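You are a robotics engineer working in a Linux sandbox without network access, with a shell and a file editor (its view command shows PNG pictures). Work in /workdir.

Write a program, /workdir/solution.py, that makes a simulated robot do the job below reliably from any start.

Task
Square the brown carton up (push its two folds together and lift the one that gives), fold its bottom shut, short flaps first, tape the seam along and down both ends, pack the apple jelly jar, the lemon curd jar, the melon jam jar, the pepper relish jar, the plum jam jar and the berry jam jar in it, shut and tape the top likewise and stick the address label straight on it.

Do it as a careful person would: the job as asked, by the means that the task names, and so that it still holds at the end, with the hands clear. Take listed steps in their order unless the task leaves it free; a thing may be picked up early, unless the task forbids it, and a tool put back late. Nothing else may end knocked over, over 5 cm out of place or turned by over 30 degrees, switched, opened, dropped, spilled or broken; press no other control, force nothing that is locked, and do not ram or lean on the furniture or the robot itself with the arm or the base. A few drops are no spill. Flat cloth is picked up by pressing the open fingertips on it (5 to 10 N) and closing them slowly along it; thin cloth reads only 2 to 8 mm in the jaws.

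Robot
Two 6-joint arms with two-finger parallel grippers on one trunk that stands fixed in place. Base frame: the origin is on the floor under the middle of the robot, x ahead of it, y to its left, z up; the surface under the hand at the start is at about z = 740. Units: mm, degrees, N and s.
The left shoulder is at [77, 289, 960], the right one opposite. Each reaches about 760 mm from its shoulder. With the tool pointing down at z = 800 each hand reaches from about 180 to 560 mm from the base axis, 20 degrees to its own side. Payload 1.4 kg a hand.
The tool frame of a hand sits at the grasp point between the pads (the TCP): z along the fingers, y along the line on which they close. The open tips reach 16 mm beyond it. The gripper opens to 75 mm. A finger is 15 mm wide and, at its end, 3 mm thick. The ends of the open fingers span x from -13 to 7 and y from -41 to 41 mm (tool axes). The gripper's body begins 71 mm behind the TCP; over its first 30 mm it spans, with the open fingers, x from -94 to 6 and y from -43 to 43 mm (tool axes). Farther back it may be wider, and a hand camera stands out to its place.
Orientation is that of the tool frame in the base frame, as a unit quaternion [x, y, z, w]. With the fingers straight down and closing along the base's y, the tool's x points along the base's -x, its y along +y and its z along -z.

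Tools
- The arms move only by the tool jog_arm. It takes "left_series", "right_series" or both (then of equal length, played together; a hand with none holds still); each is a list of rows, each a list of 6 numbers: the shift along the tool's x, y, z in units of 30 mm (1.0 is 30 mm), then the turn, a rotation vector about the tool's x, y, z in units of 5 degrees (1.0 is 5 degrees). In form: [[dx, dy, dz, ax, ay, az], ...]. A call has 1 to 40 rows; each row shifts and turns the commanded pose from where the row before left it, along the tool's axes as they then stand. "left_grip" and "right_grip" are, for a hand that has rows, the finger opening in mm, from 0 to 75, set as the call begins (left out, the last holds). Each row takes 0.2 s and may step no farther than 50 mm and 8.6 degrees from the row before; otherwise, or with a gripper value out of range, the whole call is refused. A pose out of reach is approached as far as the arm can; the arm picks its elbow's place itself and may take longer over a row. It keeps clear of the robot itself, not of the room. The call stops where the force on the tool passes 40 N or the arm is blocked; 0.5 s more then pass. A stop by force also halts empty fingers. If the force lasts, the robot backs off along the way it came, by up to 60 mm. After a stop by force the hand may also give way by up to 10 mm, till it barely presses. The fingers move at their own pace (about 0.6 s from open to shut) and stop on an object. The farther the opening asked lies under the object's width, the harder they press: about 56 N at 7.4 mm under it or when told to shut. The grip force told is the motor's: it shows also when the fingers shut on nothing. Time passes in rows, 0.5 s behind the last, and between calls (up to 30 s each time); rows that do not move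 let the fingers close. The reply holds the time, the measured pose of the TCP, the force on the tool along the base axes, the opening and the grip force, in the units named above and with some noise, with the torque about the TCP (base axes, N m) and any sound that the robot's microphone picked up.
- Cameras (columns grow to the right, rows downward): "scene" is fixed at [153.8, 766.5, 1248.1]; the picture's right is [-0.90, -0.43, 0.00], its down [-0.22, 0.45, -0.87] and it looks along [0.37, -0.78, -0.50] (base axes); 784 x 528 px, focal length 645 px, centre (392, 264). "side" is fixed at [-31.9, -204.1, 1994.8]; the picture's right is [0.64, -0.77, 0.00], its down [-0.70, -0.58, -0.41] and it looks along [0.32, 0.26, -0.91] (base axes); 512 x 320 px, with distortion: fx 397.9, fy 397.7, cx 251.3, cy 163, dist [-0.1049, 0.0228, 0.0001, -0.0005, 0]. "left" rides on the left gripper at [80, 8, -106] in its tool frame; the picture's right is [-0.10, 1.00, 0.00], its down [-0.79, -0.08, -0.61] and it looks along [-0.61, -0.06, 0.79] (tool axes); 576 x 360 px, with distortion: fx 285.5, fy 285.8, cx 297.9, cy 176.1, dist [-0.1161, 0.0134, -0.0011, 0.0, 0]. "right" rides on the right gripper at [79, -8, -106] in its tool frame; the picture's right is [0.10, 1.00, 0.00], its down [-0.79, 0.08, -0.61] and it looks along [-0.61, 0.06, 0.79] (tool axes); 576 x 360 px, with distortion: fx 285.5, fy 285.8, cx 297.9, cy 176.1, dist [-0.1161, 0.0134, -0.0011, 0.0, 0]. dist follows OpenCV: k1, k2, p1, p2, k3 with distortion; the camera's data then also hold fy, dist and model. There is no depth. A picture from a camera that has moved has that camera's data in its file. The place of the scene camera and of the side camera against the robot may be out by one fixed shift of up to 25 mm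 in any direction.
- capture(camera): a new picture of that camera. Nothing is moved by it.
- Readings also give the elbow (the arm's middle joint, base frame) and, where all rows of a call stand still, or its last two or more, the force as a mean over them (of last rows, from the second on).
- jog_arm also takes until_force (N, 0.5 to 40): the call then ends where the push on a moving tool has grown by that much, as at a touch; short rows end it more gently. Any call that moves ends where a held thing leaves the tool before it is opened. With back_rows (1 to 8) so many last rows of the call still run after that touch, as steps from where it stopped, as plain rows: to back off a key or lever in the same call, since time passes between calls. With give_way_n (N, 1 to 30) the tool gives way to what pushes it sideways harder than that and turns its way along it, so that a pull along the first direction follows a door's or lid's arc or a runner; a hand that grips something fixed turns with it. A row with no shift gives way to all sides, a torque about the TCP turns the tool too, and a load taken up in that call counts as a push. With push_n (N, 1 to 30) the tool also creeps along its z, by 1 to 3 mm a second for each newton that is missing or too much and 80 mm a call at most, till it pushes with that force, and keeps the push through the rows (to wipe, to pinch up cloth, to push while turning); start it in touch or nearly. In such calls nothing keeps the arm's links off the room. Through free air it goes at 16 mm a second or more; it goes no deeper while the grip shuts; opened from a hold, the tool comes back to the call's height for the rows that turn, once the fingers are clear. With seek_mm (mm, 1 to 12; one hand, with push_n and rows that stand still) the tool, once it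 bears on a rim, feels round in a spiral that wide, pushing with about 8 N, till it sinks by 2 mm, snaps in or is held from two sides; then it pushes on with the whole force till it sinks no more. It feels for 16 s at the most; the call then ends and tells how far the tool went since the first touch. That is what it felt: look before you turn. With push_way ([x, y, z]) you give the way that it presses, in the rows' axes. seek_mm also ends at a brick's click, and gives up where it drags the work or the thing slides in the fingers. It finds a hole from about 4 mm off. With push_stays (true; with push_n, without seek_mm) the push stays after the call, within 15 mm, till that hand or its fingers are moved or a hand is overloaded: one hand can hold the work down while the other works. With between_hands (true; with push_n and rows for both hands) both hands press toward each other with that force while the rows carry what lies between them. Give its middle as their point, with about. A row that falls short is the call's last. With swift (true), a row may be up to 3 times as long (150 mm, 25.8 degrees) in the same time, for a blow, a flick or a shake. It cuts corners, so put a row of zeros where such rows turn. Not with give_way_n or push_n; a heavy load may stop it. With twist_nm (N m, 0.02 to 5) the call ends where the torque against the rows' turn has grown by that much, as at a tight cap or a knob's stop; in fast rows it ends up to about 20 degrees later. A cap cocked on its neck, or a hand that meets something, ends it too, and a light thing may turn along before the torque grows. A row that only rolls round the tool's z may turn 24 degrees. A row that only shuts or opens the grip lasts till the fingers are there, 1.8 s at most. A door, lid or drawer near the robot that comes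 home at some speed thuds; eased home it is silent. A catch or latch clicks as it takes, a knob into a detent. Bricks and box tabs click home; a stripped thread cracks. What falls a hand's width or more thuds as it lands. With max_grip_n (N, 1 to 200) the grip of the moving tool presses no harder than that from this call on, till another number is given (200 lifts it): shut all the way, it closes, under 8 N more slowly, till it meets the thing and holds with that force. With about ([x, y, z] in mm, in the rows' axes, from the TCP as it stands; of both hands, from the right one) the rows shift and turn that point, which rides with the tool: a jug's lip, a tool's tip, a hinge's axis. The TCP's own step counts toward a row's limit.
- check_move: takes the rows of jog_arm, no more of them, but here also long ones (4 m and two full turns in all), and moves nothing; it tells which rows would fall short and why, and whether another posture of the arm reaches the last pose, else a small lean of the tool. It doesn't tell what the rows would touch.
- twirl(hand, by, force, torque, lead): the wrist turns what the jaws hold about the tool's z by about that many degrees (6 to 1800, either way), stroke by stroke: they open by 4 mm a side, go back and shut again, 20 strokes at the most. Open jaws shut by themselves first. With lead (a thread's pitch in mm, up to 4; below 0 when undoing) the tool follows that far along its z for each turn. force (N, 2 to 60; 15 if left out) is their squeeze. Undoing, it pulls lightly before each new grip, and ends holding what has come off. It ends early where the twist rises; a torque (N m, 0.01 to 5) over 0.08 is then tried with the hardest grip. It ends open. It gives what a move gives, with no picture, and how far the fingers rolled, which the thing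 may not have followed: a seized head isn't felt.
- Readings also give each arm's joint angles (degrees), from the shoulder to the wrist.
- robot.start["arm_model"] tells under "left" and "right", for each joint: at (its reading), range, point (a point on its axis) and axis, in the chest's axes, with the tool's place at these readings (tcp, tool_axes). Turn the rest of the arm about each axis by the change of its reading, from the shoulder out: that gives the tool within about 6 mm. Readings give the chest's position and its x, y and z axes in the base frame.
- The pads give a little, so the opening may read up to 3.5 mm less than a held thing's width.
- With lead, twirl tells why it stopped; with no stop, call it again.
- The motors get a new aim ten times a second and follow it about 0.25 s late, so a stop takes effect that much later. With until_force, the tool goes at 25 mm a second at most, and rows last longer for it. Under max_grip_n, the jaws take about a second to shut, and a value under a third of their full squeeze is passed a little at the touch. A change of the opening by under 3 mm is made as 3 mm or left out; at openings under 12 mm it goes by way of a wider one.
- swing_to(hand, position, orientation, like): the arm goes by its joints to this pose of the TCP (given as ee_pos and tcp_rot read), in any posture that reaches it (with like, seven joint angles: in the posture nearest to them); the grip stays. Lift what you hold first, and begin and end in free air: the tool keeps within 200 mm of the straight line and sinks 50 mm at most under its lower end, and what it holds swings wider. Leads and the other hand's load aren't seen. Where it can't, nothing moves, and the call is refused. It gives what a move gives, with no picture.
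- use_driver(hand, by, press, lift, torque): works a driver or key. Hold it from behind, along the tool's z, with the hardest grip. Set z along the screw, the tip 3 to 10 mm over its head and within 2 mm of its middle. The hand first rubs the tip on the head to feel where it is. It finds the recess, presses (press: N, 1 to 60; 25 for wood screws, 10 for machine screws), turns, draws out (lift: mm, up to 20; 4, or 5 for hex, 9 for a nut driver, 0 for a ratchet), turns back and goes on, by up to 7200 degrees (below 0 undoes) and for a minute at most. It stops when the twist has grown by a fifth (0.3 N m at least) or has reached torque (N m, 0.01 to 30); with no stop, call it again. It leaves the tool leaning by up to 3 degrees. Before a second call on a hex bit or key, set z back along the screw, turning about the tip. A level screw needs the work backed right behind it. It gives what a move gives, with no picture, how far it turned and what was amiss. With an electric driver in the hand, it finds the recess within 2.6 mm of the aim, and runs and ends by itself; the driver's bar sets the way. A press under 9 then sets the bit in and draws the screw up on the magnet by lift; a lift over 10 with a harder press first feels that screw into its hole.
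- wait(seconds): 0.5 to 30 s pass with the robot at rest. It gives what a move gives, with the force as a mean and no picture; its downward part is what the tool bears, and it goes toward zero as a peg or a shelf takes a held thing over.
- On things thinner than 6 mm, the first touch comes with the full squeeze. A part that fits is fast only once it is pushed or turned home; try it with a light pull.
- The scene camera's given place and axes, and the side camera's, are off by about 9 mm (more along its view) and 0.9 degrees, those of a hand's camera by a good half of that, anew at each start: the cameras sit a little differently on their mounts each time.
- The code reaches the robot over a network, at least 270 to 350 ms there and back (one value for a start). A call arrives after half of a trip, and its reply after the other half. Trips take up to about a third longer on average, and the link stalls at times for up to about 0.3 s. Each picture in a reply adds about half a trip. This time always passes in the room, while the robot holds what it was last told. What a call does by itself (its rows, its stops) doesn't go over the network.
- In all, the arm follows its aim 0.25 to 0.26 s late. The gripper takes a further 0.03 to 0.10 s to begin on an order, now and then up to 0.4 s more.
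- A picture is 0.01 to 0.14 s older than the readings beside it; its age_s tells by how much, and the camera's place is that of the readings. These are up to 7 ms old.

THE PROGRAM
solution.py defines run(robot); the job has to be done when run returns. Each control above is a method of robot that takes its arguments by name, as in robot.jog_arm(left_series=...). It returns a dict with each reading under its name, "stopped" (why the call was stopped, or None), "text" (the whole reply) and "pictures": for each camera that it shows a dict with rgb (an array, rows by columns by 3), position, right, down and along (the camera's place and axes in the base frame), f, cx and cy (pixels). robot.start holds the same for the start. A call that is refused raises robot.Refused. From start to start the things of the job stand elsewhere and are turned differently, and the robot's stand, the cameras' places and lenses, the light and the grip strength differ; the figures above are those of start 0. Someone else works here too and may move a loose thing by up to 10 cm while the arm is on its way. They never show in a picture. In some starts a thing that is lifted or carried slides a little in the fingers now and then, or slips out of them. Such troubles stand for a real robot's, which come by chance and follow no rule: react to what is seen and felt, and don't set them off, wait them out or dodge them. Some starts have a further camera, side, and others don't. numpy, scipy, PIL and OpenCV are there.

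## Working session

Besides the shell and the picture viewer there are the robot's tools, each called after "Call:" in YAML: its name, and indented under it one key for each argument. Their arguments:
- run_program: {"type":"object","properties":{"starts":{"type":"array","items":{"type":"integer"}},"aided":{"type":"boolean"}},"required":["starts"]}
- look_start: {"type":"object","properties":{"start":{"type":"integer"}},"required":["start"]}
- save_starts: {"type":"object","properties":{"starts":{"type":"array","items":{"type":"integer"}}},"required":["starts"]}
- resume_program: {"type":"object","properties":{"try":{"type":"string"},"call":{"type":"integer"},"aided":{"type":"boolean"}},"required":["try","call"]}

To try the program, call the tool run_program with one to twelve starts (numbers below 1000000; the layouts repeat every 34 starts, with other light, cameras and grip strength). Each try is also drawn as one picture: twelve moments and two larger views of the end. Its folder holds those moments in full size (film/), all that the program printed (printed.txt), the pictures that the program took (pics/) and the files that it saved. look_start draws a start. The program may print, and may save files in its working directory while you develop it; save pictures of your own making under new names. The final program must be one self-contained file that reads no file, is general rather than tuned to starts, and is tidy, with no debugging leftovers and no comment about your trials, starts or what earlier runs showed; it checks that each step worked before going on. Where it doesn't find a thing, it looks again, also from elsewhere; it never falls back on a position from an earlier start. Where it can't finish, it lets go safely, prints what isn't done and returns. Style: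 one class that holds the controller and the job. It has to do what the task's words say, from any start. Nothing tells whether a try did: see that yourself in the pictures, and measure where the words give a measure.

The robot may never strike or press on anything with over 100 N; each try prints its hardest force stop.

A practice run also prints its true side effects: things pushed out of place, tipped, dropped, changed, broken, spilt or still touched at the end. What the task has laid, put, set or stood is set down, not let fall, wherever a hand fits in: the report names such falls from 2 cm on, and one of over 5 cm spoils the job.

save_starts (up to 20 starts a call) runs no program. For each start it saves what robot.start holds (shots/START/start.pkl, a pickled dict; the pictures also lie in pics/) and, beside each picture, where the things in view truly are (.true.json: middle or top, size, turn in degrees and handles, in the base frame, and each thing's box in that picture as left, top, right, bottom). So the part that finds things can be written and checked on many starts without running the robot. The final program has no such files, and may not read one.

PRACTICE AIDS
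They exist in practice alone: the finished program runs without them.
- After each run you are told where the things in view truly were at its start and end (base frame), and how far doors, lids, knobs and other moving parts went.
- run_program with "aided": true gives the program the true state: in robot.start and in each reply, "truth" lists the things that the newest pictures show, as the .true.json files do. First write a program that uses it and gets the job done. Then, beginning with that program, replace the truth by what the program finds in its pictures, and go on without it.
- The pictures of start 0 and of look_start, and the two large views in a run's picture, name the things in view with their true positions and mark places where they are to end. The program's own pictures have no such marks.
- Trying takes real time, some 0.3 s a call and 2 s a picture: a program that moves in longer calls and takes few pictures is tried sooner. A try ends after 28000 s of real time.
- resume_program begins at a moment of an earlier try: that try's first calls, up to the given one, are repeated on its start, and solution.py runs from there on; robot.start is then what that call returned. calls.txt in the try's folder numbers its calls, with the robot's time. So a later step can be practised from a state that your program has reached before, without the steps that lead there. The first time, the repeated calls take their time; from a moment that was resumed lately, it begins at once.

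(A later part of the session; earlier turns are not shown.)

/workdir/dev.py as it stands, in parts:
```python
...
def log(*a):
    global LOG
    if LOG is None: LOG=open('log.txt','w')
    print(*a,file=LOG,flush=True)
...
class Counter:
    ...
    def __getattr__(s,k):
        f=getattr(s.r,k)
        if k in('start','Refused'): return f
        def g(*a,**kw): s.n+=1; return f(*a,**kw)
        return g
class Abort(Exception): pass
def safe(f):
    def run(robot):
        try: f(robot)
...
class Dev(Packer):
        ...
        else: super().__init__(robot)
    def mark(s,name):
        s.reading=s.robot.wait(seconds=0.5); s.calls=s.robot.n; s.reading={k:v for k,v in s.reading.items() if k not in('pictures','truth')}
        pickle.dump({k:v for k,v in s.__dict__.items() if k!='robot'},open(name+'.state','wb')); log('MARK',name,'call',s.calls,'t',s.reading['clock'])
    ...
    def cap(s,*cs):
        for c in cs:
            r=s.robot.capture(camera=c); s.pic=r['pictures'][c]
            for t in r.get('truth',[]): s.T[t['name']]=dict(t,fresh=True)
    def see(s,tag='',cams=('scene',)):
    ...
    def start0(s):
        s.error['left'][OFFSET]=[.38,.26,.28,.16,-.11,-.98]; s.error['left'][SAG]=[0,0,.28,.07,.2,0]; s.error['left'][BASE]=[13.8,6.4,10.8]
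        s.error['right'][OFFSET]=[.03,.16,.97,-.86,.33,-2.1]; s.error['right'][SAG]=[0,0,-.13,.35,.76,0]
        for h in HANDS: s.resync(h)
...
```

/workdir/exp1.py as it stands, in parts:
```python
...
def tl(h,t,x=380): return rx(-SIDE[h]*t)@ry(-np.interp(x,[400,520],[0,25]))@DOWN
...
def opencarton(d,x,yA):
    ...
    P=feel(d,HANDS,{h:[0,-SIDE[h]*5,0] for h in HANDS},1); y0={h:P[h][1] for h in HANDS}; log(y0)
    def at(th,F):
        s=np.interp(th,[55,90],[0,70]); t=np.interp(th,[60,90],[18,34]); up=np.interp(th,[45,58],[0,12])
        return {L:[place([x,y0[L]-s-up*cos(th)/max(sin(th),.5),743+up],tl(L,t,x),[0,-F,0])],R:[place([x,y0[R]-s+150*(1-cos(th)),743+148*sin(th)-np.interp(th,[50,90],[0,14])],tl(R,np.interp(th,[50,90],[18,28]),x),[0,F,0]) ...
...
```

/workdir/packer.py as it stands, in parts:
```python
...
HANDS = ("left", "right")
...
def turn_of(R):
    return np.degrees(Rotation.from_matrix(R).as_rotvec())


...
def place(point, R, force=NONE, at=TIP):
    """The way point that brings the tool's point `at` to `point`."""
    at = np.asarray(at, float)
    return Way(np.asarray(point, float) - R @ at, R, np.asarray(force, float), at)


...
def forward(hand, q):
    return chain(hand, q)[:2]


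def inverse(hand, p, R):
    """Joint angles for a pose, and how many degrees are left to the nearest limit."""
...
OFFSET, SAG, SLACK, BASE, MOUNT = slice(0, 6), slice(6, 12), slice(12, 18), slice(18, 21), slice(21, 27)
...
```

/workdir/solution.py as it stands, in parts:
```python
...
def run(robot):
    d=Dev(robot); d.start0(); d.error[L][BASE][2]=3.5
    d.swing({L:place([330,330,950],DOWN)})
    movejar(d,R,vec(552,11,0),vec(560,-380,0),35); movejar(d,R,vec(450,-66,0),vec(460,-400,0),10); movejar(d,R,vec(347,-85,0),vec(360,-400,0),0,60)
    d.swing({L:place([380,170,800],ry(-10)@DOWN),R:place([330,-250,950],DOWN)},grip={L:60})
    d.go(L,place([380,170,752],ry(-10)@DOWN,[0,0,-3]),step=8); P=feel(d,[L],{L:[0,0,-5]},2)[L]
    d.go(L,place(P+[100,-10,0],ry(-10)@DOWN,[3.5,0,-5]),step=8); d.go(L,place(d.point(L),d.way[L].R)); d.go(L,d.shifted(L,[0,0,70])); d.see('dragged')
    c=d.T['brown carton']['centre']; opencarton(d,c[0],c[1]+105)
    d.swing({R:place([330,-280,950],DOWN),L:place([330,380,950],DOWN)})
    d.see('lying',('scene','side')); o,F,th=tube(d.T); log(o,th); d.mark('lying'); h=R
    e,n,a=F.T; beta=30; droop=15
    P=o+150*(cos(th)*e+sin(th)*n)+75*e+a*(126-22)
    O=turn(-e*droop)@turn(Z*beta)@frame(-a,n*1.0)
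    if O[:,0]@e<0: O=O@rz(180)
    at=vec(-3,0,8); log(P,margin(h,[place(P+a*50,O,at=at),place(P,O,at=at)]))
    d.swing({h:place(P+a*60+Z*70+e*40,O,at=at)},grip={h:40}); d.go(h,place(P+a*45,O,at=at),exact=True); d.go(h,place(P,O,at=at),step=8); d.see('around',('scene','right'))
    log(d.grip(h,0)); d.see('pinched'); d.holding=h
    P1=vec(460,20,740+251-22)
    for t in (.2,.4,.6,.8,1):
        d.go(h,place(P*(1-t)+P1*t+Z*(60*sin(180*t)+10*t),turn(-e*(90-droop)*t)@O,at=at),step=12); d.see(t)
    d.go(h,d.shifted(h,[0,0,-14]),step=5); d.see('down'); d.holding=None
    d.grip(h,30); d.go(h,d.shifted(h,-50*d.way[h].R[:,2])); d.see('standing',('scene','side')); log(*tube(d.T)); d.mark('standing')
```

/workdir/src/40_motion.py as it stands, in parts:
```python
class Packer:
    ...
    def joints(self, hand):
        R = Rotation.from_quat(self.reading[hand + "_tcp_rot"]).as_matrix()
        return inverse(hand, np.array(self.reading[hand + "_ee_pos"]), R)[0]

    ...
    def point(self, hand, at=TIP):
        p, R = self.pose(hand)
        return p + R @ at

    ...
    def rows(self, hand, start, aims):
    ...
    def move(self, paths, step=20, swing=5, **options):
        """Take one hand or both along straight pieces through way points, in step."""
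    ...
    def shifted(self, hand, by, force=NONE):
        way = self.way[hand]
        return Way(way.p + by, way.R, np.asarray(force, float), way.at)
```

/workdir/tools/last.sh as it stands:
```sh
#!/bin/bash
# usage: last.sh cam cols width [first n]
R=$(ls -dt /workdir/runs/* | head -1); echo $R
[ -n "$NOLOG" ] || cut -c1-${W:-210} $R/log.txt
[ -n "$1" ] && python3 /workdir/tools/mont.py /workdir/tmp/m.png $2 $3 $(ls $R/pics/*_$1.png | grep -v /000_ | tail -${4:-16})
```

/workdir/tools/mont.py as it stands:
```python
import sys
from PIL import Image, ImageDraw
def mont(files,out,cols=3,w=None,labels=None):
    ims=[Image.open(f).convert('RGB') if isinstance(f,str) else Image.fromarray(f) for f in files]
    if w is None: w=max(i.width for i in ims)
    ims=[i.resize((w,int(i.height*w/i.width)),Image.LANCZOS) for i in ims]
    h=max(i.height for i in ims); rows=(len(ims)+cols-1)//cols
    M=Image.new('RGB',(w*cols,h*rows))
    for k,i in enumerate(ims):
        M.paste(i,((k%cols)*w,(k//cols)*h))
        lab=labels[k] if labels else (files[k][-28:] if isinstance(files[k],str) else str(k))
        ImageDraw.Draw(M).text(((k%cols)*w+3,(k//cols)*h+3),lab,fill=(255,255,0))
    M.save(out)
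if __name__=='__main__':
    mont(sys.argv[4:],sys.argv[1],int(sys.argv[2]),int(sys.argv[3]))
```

```bash
cd /workdir; python3 - <<'E'
s=open('dev.py').read()
s=s.replace("        def g(*a,**kw): s.n+=1; return f(*a,**kw)\n","""        def g(*a,**kw):
            s.n+=1; r=f(*a,**kw)
            if k=='jog_arm' and getattr(s,'spy',None): s.spy(kw,r)
            return r
""").replace("f=getattr(s.r,k)","\n        if k=='spy': return None\n        f=getattr(s.r,k)")
s=s.replace("    def mark(s,name):","""    def spy(s,kw,r):
        s.reading=r
        for h in HANDS:
            if h+'_series' in kw:
                q=s.joints(h); p0,R0=forward(h,s.aim[h]); p1,R1=forward(h,q); rows=np.array(kw[h+'_series'])
                log('   ',s.robot.n,h[0],len(rows),'cmd',round(np.linalg.norm(rows[:,:3].sum(0))*30),'lag',round(np.linalg.norm(p0-p1)),round(np.linalg.norm(turn_of(R0.T@R1))),s.aim[h]-q,'p',p1,'F',np.array(r[h+'_ft_force']),r['clock'])
    def mark(s,name):""")
open('dev.py','w').write(s)
s=open('solution.py').read()
s=s.replace("d.see('dragged')\n","d.see('dragged'); d.mark('dragged')\n")
open('solution.py','w').write(s)
s=open('exp1.py').read()
s=s.replace("    def at(th,F):\n        s=np","    d.mark('touch'); d.robot.spy=d.spy\n    def at(th,F):\n        s=np")
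open('exp1.py','w').write(s)
E
```

```text
(no output)
```

Call:
run_program:
  starts: [0]
  aided: true

```text
start 0: the program ran to its end; ended at 18 s after 8 calls; force stops 0; side effects: small jar berry was dropped, not set down; berry jam jar was let fall 6 cm into its place; picture: runs/033_start0/film.png
truly, at the start (base frame, mm): brown carton middle [380.0, 230.0, 742.0], turned -90.0 degrees; apple jelly jar middle [265.0, -85.0, 761.0], turned -99.0 degrees; brown carton inside top [335.0, 230.0, 818.0], turned -90.0 degrees; lemon curd jar middle [234.0, -181.0, 761.0], turned -174.0 degrees; melon jam jar middle [347.0, -85.0, 761.0], turned -81.0 degrees; pepper relish jar middle [356.0, -225.0, 761.0], turned -9.0 degrees; plum jam jar middle [450.0, -66.0, 761.0], turned -143.0 degrees; berry jam jar middle [552.0, 11.0, 761.0], turned 52.0 degrees; address label middle [550.0, -160.0, 815.0], turned -90.0 degrees; brown carton back bottom flap middle [291.0, 80.0, 751.0], turned to 0.0 degrees (shut 90.0, open 0.0); brown carton back wall middle [380.0, 80.0, 751.0], turned to 178.0 degrees (shut 90.0, open 0.0); brown carton right bottom flap middle [295.0, 50.0, 744.0], turned to -0.0 degrees (shut 90.0, open 0.0); brown carton right wall middle [380.0, 50.0, 744.0], turned to 2.0 degrees (shut 90.0, open 0.0); brown carton front bottom flap middle [291.0, 230.0, 742.0], turned to 0.0 degrees (shut 90.0, open 0.0); brown carton back top flap middle [469.0, 80.0, 751.0], turned to 0.0 degrees (shut 90.0, open 0.0); brown carton left bottom flap middle [295.0, 260.0, 748.0], turned to 0.0 degrees (shut 90.0, open 0.0)
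truly, at the end (base frame, mm): brown carton middle [380.0, 230.0, 742.0], turned -90.0 degrees; apple jelly jar middle [265.0, -85.0, 761.0], turned -99.0 degrees; brown carton inside top [335.0, 230.0, 818.0], turned -90.0 degrees; lemon curd jar middle [234.0, -181.0, 761.0], turned -174.0 degrees; melon jam jar middle [347.0, -85.0, 761.0], turned -81.0 degrees; pepper relish jar middle [356.0, -225.0, 761.0], turned -9.0 degrees; plum jam jar middle [450.0, -66.0, 761.0], turned -143.0 degrees; berry jam jar middle [566.0, -11.0, 761.0], turned 42.0 degrees; address label middle [550.0, -160.0, 815.0], turned -90.0 degrees; brown carton back top flap middle [469.0, 80.0, 751.0], turned to 0.0 degrees (shut 90.0, open 0.0); label feeder middle [576.0, -160.0, 777.0], turned -90.0 degrees; brown carton back wall middle [380.0, 80.0, 751.0], turned to 178.0 degrees (shut 90.0, open 0.0); brown carton left bottom flap middle [295.0, 260.0, 748.0], turned to 0.0 degrees (shut 90.0, open 0.0); brown carton left wall middle [380.0, 260.0, 748.0], turned to 2.0 degrees (shut 90.0, open 0.0); carton leaflet middle [759.0, 160.0, 873.0], turned -90.0 degrees; brown carton front bottom flap middle [291.0, 230.0, 742.0], turned to 0.0 degrees (shut 90.0, open 0.0)
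truly, parts that move: brown carton back bottom flap turns from 90 (shut) to 0 (open) degrees: 0 at the start, 0 to 0 on the way, 0 at the end; brown carton back wall turns from 90 (shut) to 0 (open) degrees: 178 at the start, 178 to 178 on the way, 178 at the end; brown carton right bottom flap turns from 90 (shut) to 0 (open) degrees: -0 at the start, -0 to -0 on the way, -0 at the end; brown carton right wall turns from 90 (shut) to 0 (open) degrees: 2 at the start, 2 to 2 on the way, 2 at the end; brown carton front bottom flap turns from 90 (shut) to 0 (open) degrees: 0 at the start, 0 to 0 on the way, 0 at the end; brown carton back top flap turns from 90 (shut) to 0 (open) degrees: 0 at the start, 0 to 0 on the way, 0 at the end; brown carton left bottom flap turns from 90 (shut) to 0 (open) degrees: 0 at the start, 0 to 0 on the way, 0 at the end; brown carton left wall turns from 90 (shut) to 0 (open) degrees: 2 at the start, 2 to 2 on the way, 2 at the end
```

```bash
cd /workdir; W=150 tools/last.sh | grep -v ' l [0-9]' | head -40
```

```text
/workdir/runs/033_start0
jar 49.8 56.5
   !! 7 stopped in row 7 (right hand): the held thing left the tool; the commanded pose is now the []
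T ABORT root=[380.0, 230.0, 742.0] yaw=-90.0 tilt=0 btf=0 bw=178 lbf=0 lw=2 rtf=-0 rw=2
```

View /workdir/runs/033_start0/film.png

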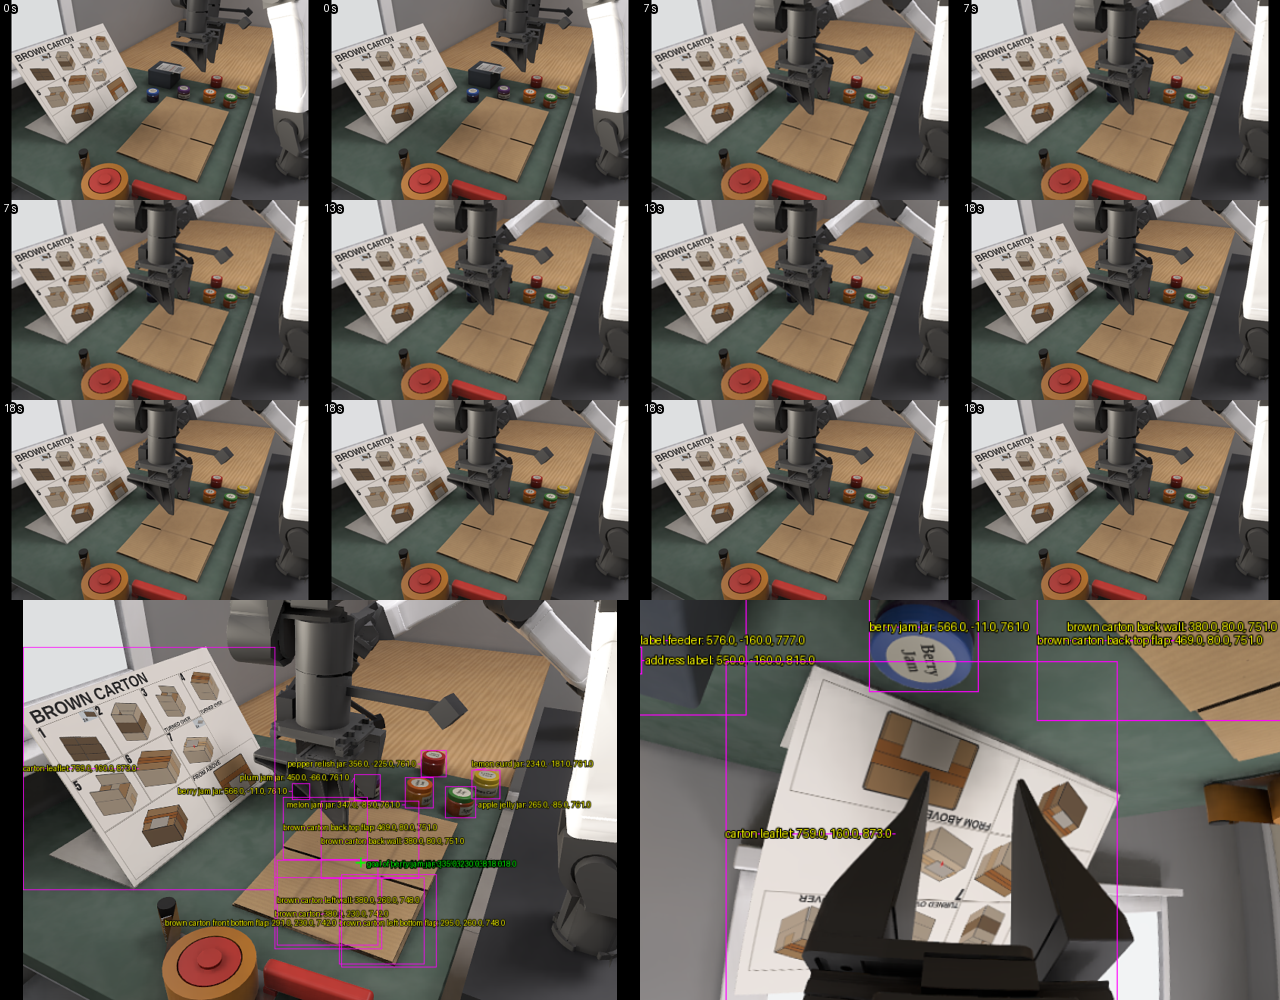

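```bash
cd /workdir; paste <(head -8 runs/032_start0/calls.txt) <(head -8 runs/033_start0/calls.txt)
```

```text
1 3.7 s jog_arm	1 3.7 s jog_arm
2 7.5 s jog_arm	2 7.5 s jog_arm
3 9.2 s jog_arm	3 9.1 s jog_arm
4 10.7 s jog_arm	4 10.6 s jog_arm
5 12.2 s jog_arm	5 12.7 s jog_arm
6 14.3 s jog_arm	6 14.6 s jog_arm
7 16.2 s jog_arm	7 17.5 s jog_arm
8 18.4 s jog_arm	8 17.9 s capture
```

```bash
cd /workdir; grep -n capture runs/032_start0/calls.txt | head -3
cat >> dev.py <<'E'
def fresh(robot):
    r=robot.wait(seconds=0.5)
    for h in HANDS: r=robot.swing_to(hand=h,position=r[h+'_ee_pos'],orientation=r[h+'_tcp_rot']) if not globals().__setitem__('_a'+h,(r[h+'_ee_pos'],r[h+'_tcp_rot'])) else 0
    d=Dev(robot); d.reading=r; d.start0(); d.error['left'][BASE][2]=2.
    for h in HANDS:
        p,q=globals()['_a'+h]; d.aim[h]=inverse(h,np.array(p),Rotation.from_quat(q).as_matrix())[0]
    return d
E
python3 - <<'E'
s=open('solution.py').read()
a=s.index("    d=Dev(robot)"); b=s.index("    c=d.T['brown")
s=s[:a]+"    d=fresh(robot); d.robot.n=N0+3; d.see('dragged')\n"+s[b:]
s=s.replace("@safe","N0=41\n@safe")
open('solution.py','w').write(s)
E
```

```text
44:44 98.6 s capture
70:70 137.6 s capture
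```

```bash
cd /workdir; sed -i 's/N0=41/N0=43/' solution.py
```

```text
(no output)
```

Call:
resume_program:
  try: "032_start0"
  call: 43
  aided: true

```text
start 0: the program ran to its end; ended at 142 s after 30 calls; force stops 0; side effects: parcel is still touched; parcel right is still touched; parcel back is still touched; picture: runs/034_start0/film.png
truly, at the start (base frame, mm): brown carton middle [380.0, 230.0, 742.0], turned -90.0 degrees; apple jelly jar middle [265.0, -85.0, 761.0], turned -99.0 degrees; brown carton inside top [335.0, 230.0, 818.0], turned -90.0 degrees; lemon curd jar middle [234.0, -181.0, 761.0], turned -174.0 degrees; melon jam jar middle [347.0, -85.0, 761.0], turned -81.0 degrees; pepper relish jar middle [356.0, -225.0, 761.0], turned -9.0 degrees; plum jam jar middle [450.0, -66.0, 761.0], turned -143.0 degrees; berry jam jar middle [552.0, 11.0, 761.0], turned 52.0 degrees; address label middle [550.0, -160.0, 815.0], turned -90.0 degrees; brown carton back bottom flap middle [291.0, 80.0, 751.0], turned to 0.0 degrees (shut 90.0, open 0.0); brown carton back wall middle [380.0, 80.0, 751.0], turned to 178.0 degrees (shut 90.0, open 0.0); brown carton right bottom flap middle [295.0, 50.0, 744.0], turned to -0.0 degrees (shut 90.0, open 0.0); brown carton right wall middle [380.0, 50.0, 744.0], turned to 2.0 degrees (shut 90.0, open 0.0); brown carton front bottom flap middle [291.0, 230.0, 742.0], turned to 0.0 degrees (shut 90.0, open 0.0); brown carton back top flap middle [469.0, 80.0, 751.0], turned to 0.0 degrees (shut 90.0, open 0.0); brown carton left bottom flap middle [295.0, 260.0, 748.0], turned to 0.0 degrees (shut 90.0, open 0.0)
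truly, at the end (base frame, mm): brown carton middle [497.0, 211.0, 742.0], turned -89.0 degrees; apple jelly jar middle [265.0, -85.0, 761.0], turned -99.0 degrees; brown carton inside top [453.0, 211.0, 818.0], turned -89.0 degrees; lemon curd jar middle [234.0, -181.0, 761.0], turned -174.0 degrees; melon jam jar middle [355.0, -401.0, 761.0], turned -136.0 degrees; pepper relish jar middle [356.0, -225.0, 761.0], turned -9.0 degrees; plum jam jar middle [454.0, -405.0, 761.0], turned 171.0 degrees; berry jam jar middle [556.0, -376.0, 761.0], turned 9.0 degrees; address label middle [550.0, -159.0, 815.0], turned -90.0 degrees; brown carton left wall middle [497.0, 241.0, 748.0], turned to 2.0 degrees (shut 90.0, open 0.0); brown carton right wall middle [501.0, 31.0, 744.0], turned to 2.0 degrees (shut 90.0, open 0.0); brown carton left bottom flap middle [412.0, 240.0, 748.0], turned to 0.0 degrees (shut 90.0, open 0.0); brown carton right bottom flap middle [416.0, 30.0, 744.0], turned to -0.0 degrees (shut 90.0, open 0.0); brown carton back wall middle [500.0, 61.0, 751.0], turned to 178.0 degrees (shut 90.0, open 0.0); brown carton left top flap middle [582.0, 243.0, 748.0], turned to 0.0 degrees (shut 90.0, open 0.0); brown carton front bottom flap middle [409.0, 210.0, 742.0], turned to 0.1 degrees (shut 90.0, open 0.0)
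truly, parts that move: brown carton back bottom flap turns from 90 (shut) to 0 (open) degrees: 0 at the start, 0 to 0 on the way, 0 at the end; brown carton back wall turns from 90 (shut) to 0 (open) degrees: 178 at the start, 178 to 178 on the way, 178 at the end; brown carton right bottom flap turns from 90 (shut) to 0 (open) degrees: -0 at the start, -0 to -0 on the way, -0 at the end; brown carton right wall turns from 90 (shut) to 0 (open) degrees: 2 at the start, 2 to 2 on the way, 2 at the end; brown carton front bottom flap turns from 90 (shut) to 0 (open) degrees: 0 at the start, 0 to 0.1 on the way, 0.1 at the end; brown carton back top flap turns from 90 (shut) to 0 (open) degrees: 0 at the start, 0 to 0 on the way, 0 at the end; brown carton left bottom flap turns from 90 (shut) to 0 (open) degrees: 0 at the start, 0 to 0 on the way, 0 at the end; brown carton left wall turns from 90 (shut) to 0 (open) degrees: 2 at the start, 2 to 2 on the way, 2 at the end
```

```bash
cd /workdir; W=150 tools/last.sh | grep -v ' l [0-9]' | head -36
```

```text
/workdir/runs/034_start0
T dragged root=[498.0, 215.0, 742.0] yaw=-89.0 tilt=0 bbf=0 bw=178 fbf=0 ftf=0 lbf=0 lw=2 rw=2
[13.8  6.4  0.2]
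[ 0.   0.  -2.9]
{'left': np.float64(324.1909086277268), 'right': np.float64(-47.60546239371754)}
MARK touch call 64 t 130.1
    65 r 2 cmd 13 lag 45 9 [ 1.8 -1.2 -0.1 -4.6 -6.3  1.3] p [491.2 -44.8 765.3] F [ 2.5 -4.   0. ] 131.5
    66 r 2 cmd 13 lag 57 11 [ 2.4 -1.4 -0.5 -5.4 -7.6  1.8] p [491.3 -44.1 765.3] F [ 3.3 -5.9 -0.8] 132.8
    67 r 2 cmd 13 lag 69 13 [ 3.  -1.5 -0.9 -6.3 -8.9  2.3] p [491.2 -43.6 765.5] F [ 3.5 -7.9 -0.9] 134.1
    68 r 2 cmd 13 lag 81 15 [  3.6  -1.5  -1.4  -7.2 -10.1   2.8] p [490.9 -43.3 765.7] F [  1.5 -11.   -1. ] 135.3
    69 r 2 cmd 12 lag 93 17 [  4.3  -1.6  -1.7  -8.1 -11.3   3.4] p [490.7 -42.6 766.2] F [  2.6 -12.9  -0.8] 136.6
    70 r 2 cmd 12 lag 104 19 [  4.9  -1.7  -2.1  -9.  -12.6   3.8] p [490.7 -41.9 766.4] F [  1.8 -14.7  -0.4] 137.9
    71 r 2 cmd 15 lag 119 22 [  5.5  -1.8  -2.6 -10.2 -14.5   4.4] p [490.7 -41.3 766.6] F [ -0.8 -19.3  -0.8] 139.1
    72 r 2 cmd 8 lag 131 24 [  6.2  -1.9  -2.8 -11.2 -15.9   4.9] p [491.9 -45.9 765.4] F [ 0.1 -2.1 -0.1] 140.9
   !! 72 stopped in row 2 (right hand): the arm was blocked (hand on something outside); the comman []
T ABORT root=[497.0, 211.0, 742.0] yaw=-89.0 tilt=0 bw=178 lbf=0 ltf=0 lw=2 rbf=-0 rtf=-0 rw=2
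```

```bash
cd /workdir
cp solution.py tmp/stand.py
cat > solution.py <<'E'
import sys; sys.path.insert(0,'/workdir')
from exp1 import *
@safe
def run(robot):
    d=Dev(robot,'034_start0/touch'); x=498; y0={h:d.point(h)[1] for h in HANDS}
    for tL,tR in ((18,18),(24,6),(8,6),(24,24)):
        def at(th,F): return {L:[place([x,y0[L],743],tl(L,tL,x),[0,-F,0])],R:[place([x,y0[R]+150-150*cos(th),743+148*sin(th)],tl(R,tR,x),[0,F,0])]}
        d.move(at(0,3),step=4)
        for F in (5,7,9,11,13):
            d.move(at(0,F),step=4); d.move(at(10,F),step=4); d.cap('scene'); th=d.T['brown carton left wall']['now']
            log(tL,tR,F,th,d.T['brown carton']['tilt'],d.reading['left_ft_force'],d.reading['right_ft_force'])
            if th>6: break
            d.move(at(0,F),step=4)
        d.move(at(0,2),step=4)
        if th>6:
            w=d.way[R]; d.go(R,d.shifted(R,[0,-15,0]),d.shifted(R,[0,-15,60]),place([x,y0[R]+100,800],w.R),place([x,y0[R]+100,752],w.R,[0,0,-5]),step=10); d.see('flat')
            d.go(R,place([x,y0[R]+100,800],w.R),place([x,y0[R]-15,800],w.R),place([x,y0[R]-15,745],w.R),step=10); d.move(at(0,3),step=4)
E
```

```text
(no output)
```

Call:
resume_program:
  try: "034_start0"
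  call: 64
  aided: true

```text
start 0: the program ran to its end; ended at 290 s after 87 calls; force stops 0; side effects: parcel back is still touched; parcel left is still touched; picture: runs/035_start0/film.png
truly, at the start (base frame, mm): brown carton middle [380.0, 230.0, 742.0], turned -90.0 degrees; apple jelly jar middle [265.0, -85.0, 761.0], turned -99.0 degrees; brown carton inside top [335.0, 230.0, 818.0], turned -90.0 degrees; lemon curd jar middle [234.0, -181.0, 761.0], turned -174.0 degrees; melon jam jar middle [347.0, -85.0, 761.0], turned -81.0 degrees; pepper relish jar middle [356.0, -225.0, 761.0], turned -9.0 degrees; plum jam jar middle [450.0, -66.0, 761.0], turned -143.0 degrees; berry jam jar middle [552.0, 11.0, 761.0], turned 52.0 degrees; address label middle [550.0, -160.0, 815.0], turned -90.0 degrees; brown carton back bottom flap middle [291.0, 80.0, 751.0], turned to 0.0 degrees (shut 90.0, open 0.0); brown carton back wall middle [380.0, 80.0, 751.0], turned to 178.0 degrees (shut 90.0, open 0.0); brown carton right bottom flap middle [295.0, 50.0, 744.0], turned to -0.0 degrees (shut 90.0, open 0.0); brown carton right wall middle [380.0, 50.0, 744.0], turned to 2.0 degrees (shut 90.0, open 0.0); brown carton front bottom flap middle [291.0, 230.0, 742.0], turned to 0.0 degrees (shut 90.0, open 0.0); brown carton back top flap middle [469.0, 80.0, 751.0], turned to 0.0 degrees (shut 90.0, open 0.0); brown carton left bottom flap middle [295.0, 260.0, 748.0], turned to 0.0 degrees (shut 90.0, open 0.0)
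truly, at the end (base frame, mm): brown carton middle [512.0, 219.0, 742.0], turned -93.0 degrees; apple jelly jar middle [265.0, -85.0, 761.0], turned -99.0 degrees; brown carton inside top [468.0, 222.0, 818.0], turned -93.0 degrees; lemon curd jar middle [234.0, -181.0, 761.0], turned -174.0 degrees; melon jam jar middle [355.0, -401.0, 761.0], turned -136.0 degrees; pepper relish jar middle [356.0, -225.0, 761.0], turned -9.0 degrees; plum jam jar middle [454.0, -405.0, 761.0], turned 171.0 degrees; berry jam jar middle [556.0, -376.0, 761.0], turned 9.0 degrees; address label middle [550.0, -159.0, 815.0], turned -90.0 degrees; brown carton left wall middle [514.0, 249.0, 748.0], turned to 2.0 degrees (shut 90.0, open 0.0); brown carton left bottom flap middle [429.0, 254.0, 748.0], turned to 0.0 degrees (shut 90.0, open 0.0); brown carton right wall middle [502.0, 39.0, 744.0], turned to 2.0 degrees (shut 90.0, open 0.0); brown carton front bottom flap middle [423.0, 224.0, 742.0], turned to 0.0 degrees (shut 90.0, open 0.0); brown carton back wall middle [504.0, 70.0, 751.0], turned to 178.0 degrees (shut 90.0, open 0.0); brown carton right bottom flap middle [417.0, 44.0, 744.0], turned to 0.0 degrees (shut 90.0, open 0.0); brown carton left top flap middle [599.0, 245.0, 748.0], turned to 0.0 degrees (shut 90.0, open 0.0)
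truly, parts that move: brown carton back bottom flap turns from 90 (shut) to 0 (open) degrees: 0 at the start, 0 to 0 on the way, 0 at the end; brown carton back wall turns from 90 (shut) to 0 (open) degrees: 178 at the start, 168.6 to 178 on the way, 178 at the end; brown carton right bottom flap turns from 90 (shut) to 0 (open) degrees: -0 at the start, -0 to -0 on the way, 0 at the end; brown carton right wall turns from 90 (shut) to 0 (open) degrees: 2 at the start, 2 to 11.4 on the way, 2 at the end; brown carton front bottom flap turns from 90 (shut) to 0 (open) degrees: 0 at the start, 0 to 0.1 on the way, 0 at the end; brown carton back top flap turns from 90 (shut) to 0 (open) degrees: 0 at the start, 0 to 0 on the way, 0 at the end; brown carton left bottom flap turns from 90 (shut) to 0 (open) degrees: 0 at the start, 0 to 0 on the way, 0 at the end; brown carton left wall turns from 90 (shut) to 0 (open) degrees: 2 at the start, 2 to 11.4 on the way, 2 at the end
```

```bash
cd /workdir; W=150 tools/last.sh | head -36
```

```text
/workdir/runs/035_start0
resumed 034_start0/touch drift [array([0.1, 0.3, 0. ]), array([ 0.1, -0.1, -0.4])]
18 18 5 2.0 3 [0.4, 4.9, -2.4] [-1.5, -5.3, -3.6]
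18 18 7 2.0 3 [-2.2, 7.5, -1.0] [-0.6, -8.5, -2.8]
18 18 9 4.7 2 [-0.9, 10.0, -1.3] [-0.8, -11.0, -2.0]
18 18 11 11.4 0 [0.2, 12.7, -1.3] [-0.3, -12.9, -2.3]
T flat root=[498.0, 210.0, 745.0] yaw=-89.0 tilt=2 bbf=0 btf=0 bw=178 lbf=0 lw=2 rbf=0 rw=2
24 6 5 2.0 0 [-2.1, -0.7, 2.3] [-0.1, -1.5, -2.1]
24 6 7 2.0 0 [-3.2, 0.2, 1.5] [-0.6, -0.8, -1.8]
24 6 9 2.0 0 [-0.2, 0.8, 1.3] [-0.3, -0.3, -2.2]
24 6 11 2.0 0 [-1.2, 0.7, 2.1] [-0.3, -0.9, -2.3]
24 6 13 2.0 0 [-0.6, -0.4, 2.0] [0.4, -0.9, -2.4]
8 6 5 2.0 0 [3.2, 2.0, 0.3] [0.1, -0.9, -2.1]
8 6 7 2.0 0 [2.3, 0.6, -1.3] [-0.3, -1.2, -2.4]
8 6 9 2.0 0 [1.2, 1.5, -0.6] [-0.5, 0.1, -2.8]
8 6 11 2.0 0 [0.4, 0.7, -1.2] [-0.4, -1.1, -2.8]
8 6 13 2.0 0 [1.1, -0.1, 0.4] [0.1, -0.2, -3.8]
24 24 5 2.0 0 [-4.6, -0.2, 0.9] [-1.1, -0.4, -2.8]
24 24 7 2.0 0 [-4.0, -0.4, 0.8] [0.2, -0.4, -2.4]
24 24 9 2.0 0 [-2.5, -0.6, 1.8] [0.2, 0.6, -2.4]
24 24 11 2.0 0 [-0.5, 0.4, 1.7] [-1.1, -0.6, -1.8]
24 24 13 2.0 0 [-1.7, 0.0, 0.9] [-1.2, -0.4, -2.6]
```

```bash
cd /workdir; ls; cat src/10_geometry.py; cat src/20_model.py
```

```text
__pycache__
build.sh
dev.py
exp1.py
lib.py
packer.py
pics
runs
shots
solution.py
src
start0
tmp
tools
vis.py
"""Erect a flat carton, tape its bottom, pack six jars in it, tape its top and label it."""
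import re
from collections import namedtuple

import cv2
import numpy as np
from scipy import ndimage
from scipy.optimize import least_squares
from scipy.spatial.transform import Rotation

# ---------------------------------------------------------------- the robot (mm, degrees, N)

HANDS = ("left", "right")
SIDE = {"left": 1, "right": -1}
LOW = np.array([-148.0, -88, 2, -88, 2, -118])
HIGH = np.array([173.0, 118, 175, 88, 178, 118])
UPPER_ARM, WRIST_LINK = 264.0, 74.0
FOREARM = np.array([245.0, 0, 60])
HAND_OFFSET = np.array([44.0, 0, 166.3])
FLANGE = np.array([[0.0, 0, 1], [0, 1, 0], [-1, 0, 0]])
GIVE = np.degrees(1 / np.array([80.0, 80, 80, 10, 10, 10]))  # servo give, degrees per N m
FLEX = 0.17 * GIVE  # give of the links, which the motors do not read
FRICTION = np.array([0.35, 0.9, 1.0, 1.0, 0.65, 0.6])  # how far a joint rests short of its aim
PLAY = np.array([0.12, 0.2, 0.2, 0.1, 0.1, 0.08])  # how far a link trails its motor
LINK_MASS = (1.4, 1.0, 0.45, 0.4, 0.7)
TIP = np.array([-3.0, 0, 16])
DOWN = np.diag([-1.0, 1, -1])
X, Y, Z = np.eye(3)
NONE = np.zeros(3)

# A point of a path: the TCP's pose, and the force that the hand exerts at a point of the tool.
Way = namedtuple("Way", "p R force at", defaults=(NONE, TIP))


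def vec(*values):
    return np.array(values, float)


def unit(v):
    v = np.asarray(v, float)
    return v / np.linalg.norm(v, axis=-1, keepdims=True)


def cross(a, b):
    return np.array([a[1] * b[2] - a[2] * b[1], a[2] * b[0] - a[0] * b[2], a[0] * b[1] - a[1] * b[0]])


def cos(angle):
    return np.cos(np.radians(angle))


def sin(angle):
    return np.sin(np.radians(angle))


def atan(y, x):
    return np.degrees(np.arctan2(y, x))


def wrap(angle, period=360):
    return (angle + period / 2) % period - period / 2


def rx(angle):
    c, s = cos(angle), sin(angle)
    return np.array([[1, 0, 0], [0, c, -s], [0, s, c]])


def ry(angle):
    c, s = cos(angle), sin(angle)
    return np.array([[c, 0, s], [0, 1, 0], [-s, 0, c]])


def rz(angle):
    c, s = cos(angle), sin(angle)
    return np.array([[c, -s, 0], [s, c, 0], [0, 0, 1]])


def turn(rotation_vector):
    return cv2.Rodrigues(np.radians(np.asarray(rotation_vector, float)))[0]


def turn_of(R):
    return np.degrees(Rotation.from_matrix(R).as_rotvec())


def frame(z, y):
    """The axes whose z is given and whose y is as near as may be to the given one."""
    z = unit(z)
    y = unit(y - z * (z @ y))
    return np.column_stack([cross(y, z), y, z])


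def place(point, R, force=NONE, at=TIP):
    """The way point that brings the tool's point `at` to `point`."""
    at = np.asarray(at, float)
    return Way(np.asarray(point, float) - R @ at, R, np.asarray(force, float), at)


def blend(a, b, t):
    """Between two way points, with the second one's tool point on a straight line."""
    R = a.R @ turn(turn_of(a.R.T @ b.R) * t)
    point = (1 - t) * (a.p + a.R @ b.at) + t * (b.p + b.R @ b.at)
    return place(point, R, (1 - t) * a.force + t * b.force, b.at)


def shoulder(hand):
    return vec(60, 300 * SIDE[hand], 960)


def chain(hand, q):
    """The TCP's pose, and a point on each joint's axis with that axis."""
    s = SIDE[hand]
    R1 = rz(-s * q[0])
    p2 = shoulder(hand) + 20 * R1[:, 0]
    p3 = p2 + UPPER_ARM * (R1 @ ry(q[1]))[:, 2]
    p4 = p3 + R1 @ ry(q[1] + q[2] - 90) @ FOREARM
    R4 = R1 @ ry(q[1] + q[2] + q[3] - 90)
    p5 = p4 + WRIST_LINK * R4[:, 0]
    R5 = R4 @ rz(s * (q[4] - 90))
    R = R5 @ rx(-s * q[5]) @ FLANGE
    points = np.array([shoulder(hand), p2, p3, p4, p5, p5])
    axes = np.array([-s * Z, R1[:, 1], R1[:, 1], R1[:, 1], s * R4[:, 2], -s * R5[:, 0]])
    return p5 + R @ HAND_OFFSET, R, points, axes


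def forward(hand, q):
    return chain(hand, q)[:2]


def inverse(hand, p, R):
    """Joint angles for a pose, and how many degrees are left to the nearest limit."""
    s = SIDE[hand]
    w = p - R @ HAND_OFFSET - shoulder(hand)
    azimuth = atan(w[1], w[0])
    R1 = rz(azimuth)
    z = R1.T @ R[:, 2]
    yaw = np.degrees(np.arcsin(np.clip(z[1], -1, 1)))
    pitch = wrap(atan(-z[2], z[0]) - 60) + 60
    out = np.hypot(w[0], w[1]) - 20 - WRIST_LINK * cos(pitch)
    up = w[2] + WRIST_LINK * sin(pitch)
    a, b = UPPER_ARM, np.linalg.norm(FOREARM)
    beyond = np.hypot(out, up) - a - b
    d = np.clip(np.hypot(out, up), 20, a + b - 1e-6)
    q2 = atan(out, up) - np.degrees(np.arccos(np.clip((a * a + d * d - b * b) / (2 * a * d), -1, 1)))
    bend = 180 - np.degrees(np.arccos(np.clip((a * a + b * b - d * d) / (2 * a * b), -1, 1)))
    q3 = bend + atan(FOREARM[2], FOREARM[0])
    M = (R1 @ ry(pitch) @ rz(yaw)).T @ R @ FLANGE.T
    q = vec(-s * azimuth, q2, q3, pitch - q2 - q3 + 90, 90 + s * yaw, -s * atan(M[2, 1], M[1, 1]))
    stretch = (bend - 10) / 2 if beyond < 0 else -5 - beyond
    return q, min((q - LOW).min(), (HIGH - q).min(), stretch)


def torques(hand, q, force, at):
    """Joint torques (N m) with which the arm exerts a force at a point of its tool."""
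    p, R, points, axes = chain(hand, q)
    return (np.cross(p + R @ at - points, force) * axes).sum(1) / 1000


def weight_torques(hand, q):
    """Joint torques (N m) that the arm's own weight puts on it."""
    _, R, points, axes = chain(hand, q)
    middles = (points[1:4] + points[2:5]) / 2
    centres = np.vstack([middles, points[4], points[4] + R @ vec(5, 0, 70)])
    arms = centres[None] - points[:, None]
    moments = arms[..., 0] * axes[:, 1:2] - arms[..., 1] * axes[:, 0:1]
    return (np.triu(np.ones((6, 6)))[:, 1:] * moments) @ LINK_MASS * 9.81e-3


# What a start leaves unknown about an arm: its joints' zeros, their sag under the arm's weight,
# their play, the place of its foot, and how its camera sits.
OFFSET, SAG, SLACK, BASE, MOUNT = slice(0, 6), slice(6, 12), slice(12, 18), slice(18, 21), slice(21, 27)
ERROR_SPREAD = np.r_[[1.5] * 6, 0.01, 0.12, 0.15, 0.6, 0.6, 0.01, [0.15] * 6, [6.0] * 3, [7.0] * 3, [0.7] * 3]


def true_pose(hand, q, sense, weight, error):
    p, R = forward(hand, q + error[OFFSET] + error[SAG] * weight - (PLAY + error[SLACK]) * sense)
    return p + error[BASE], R
```

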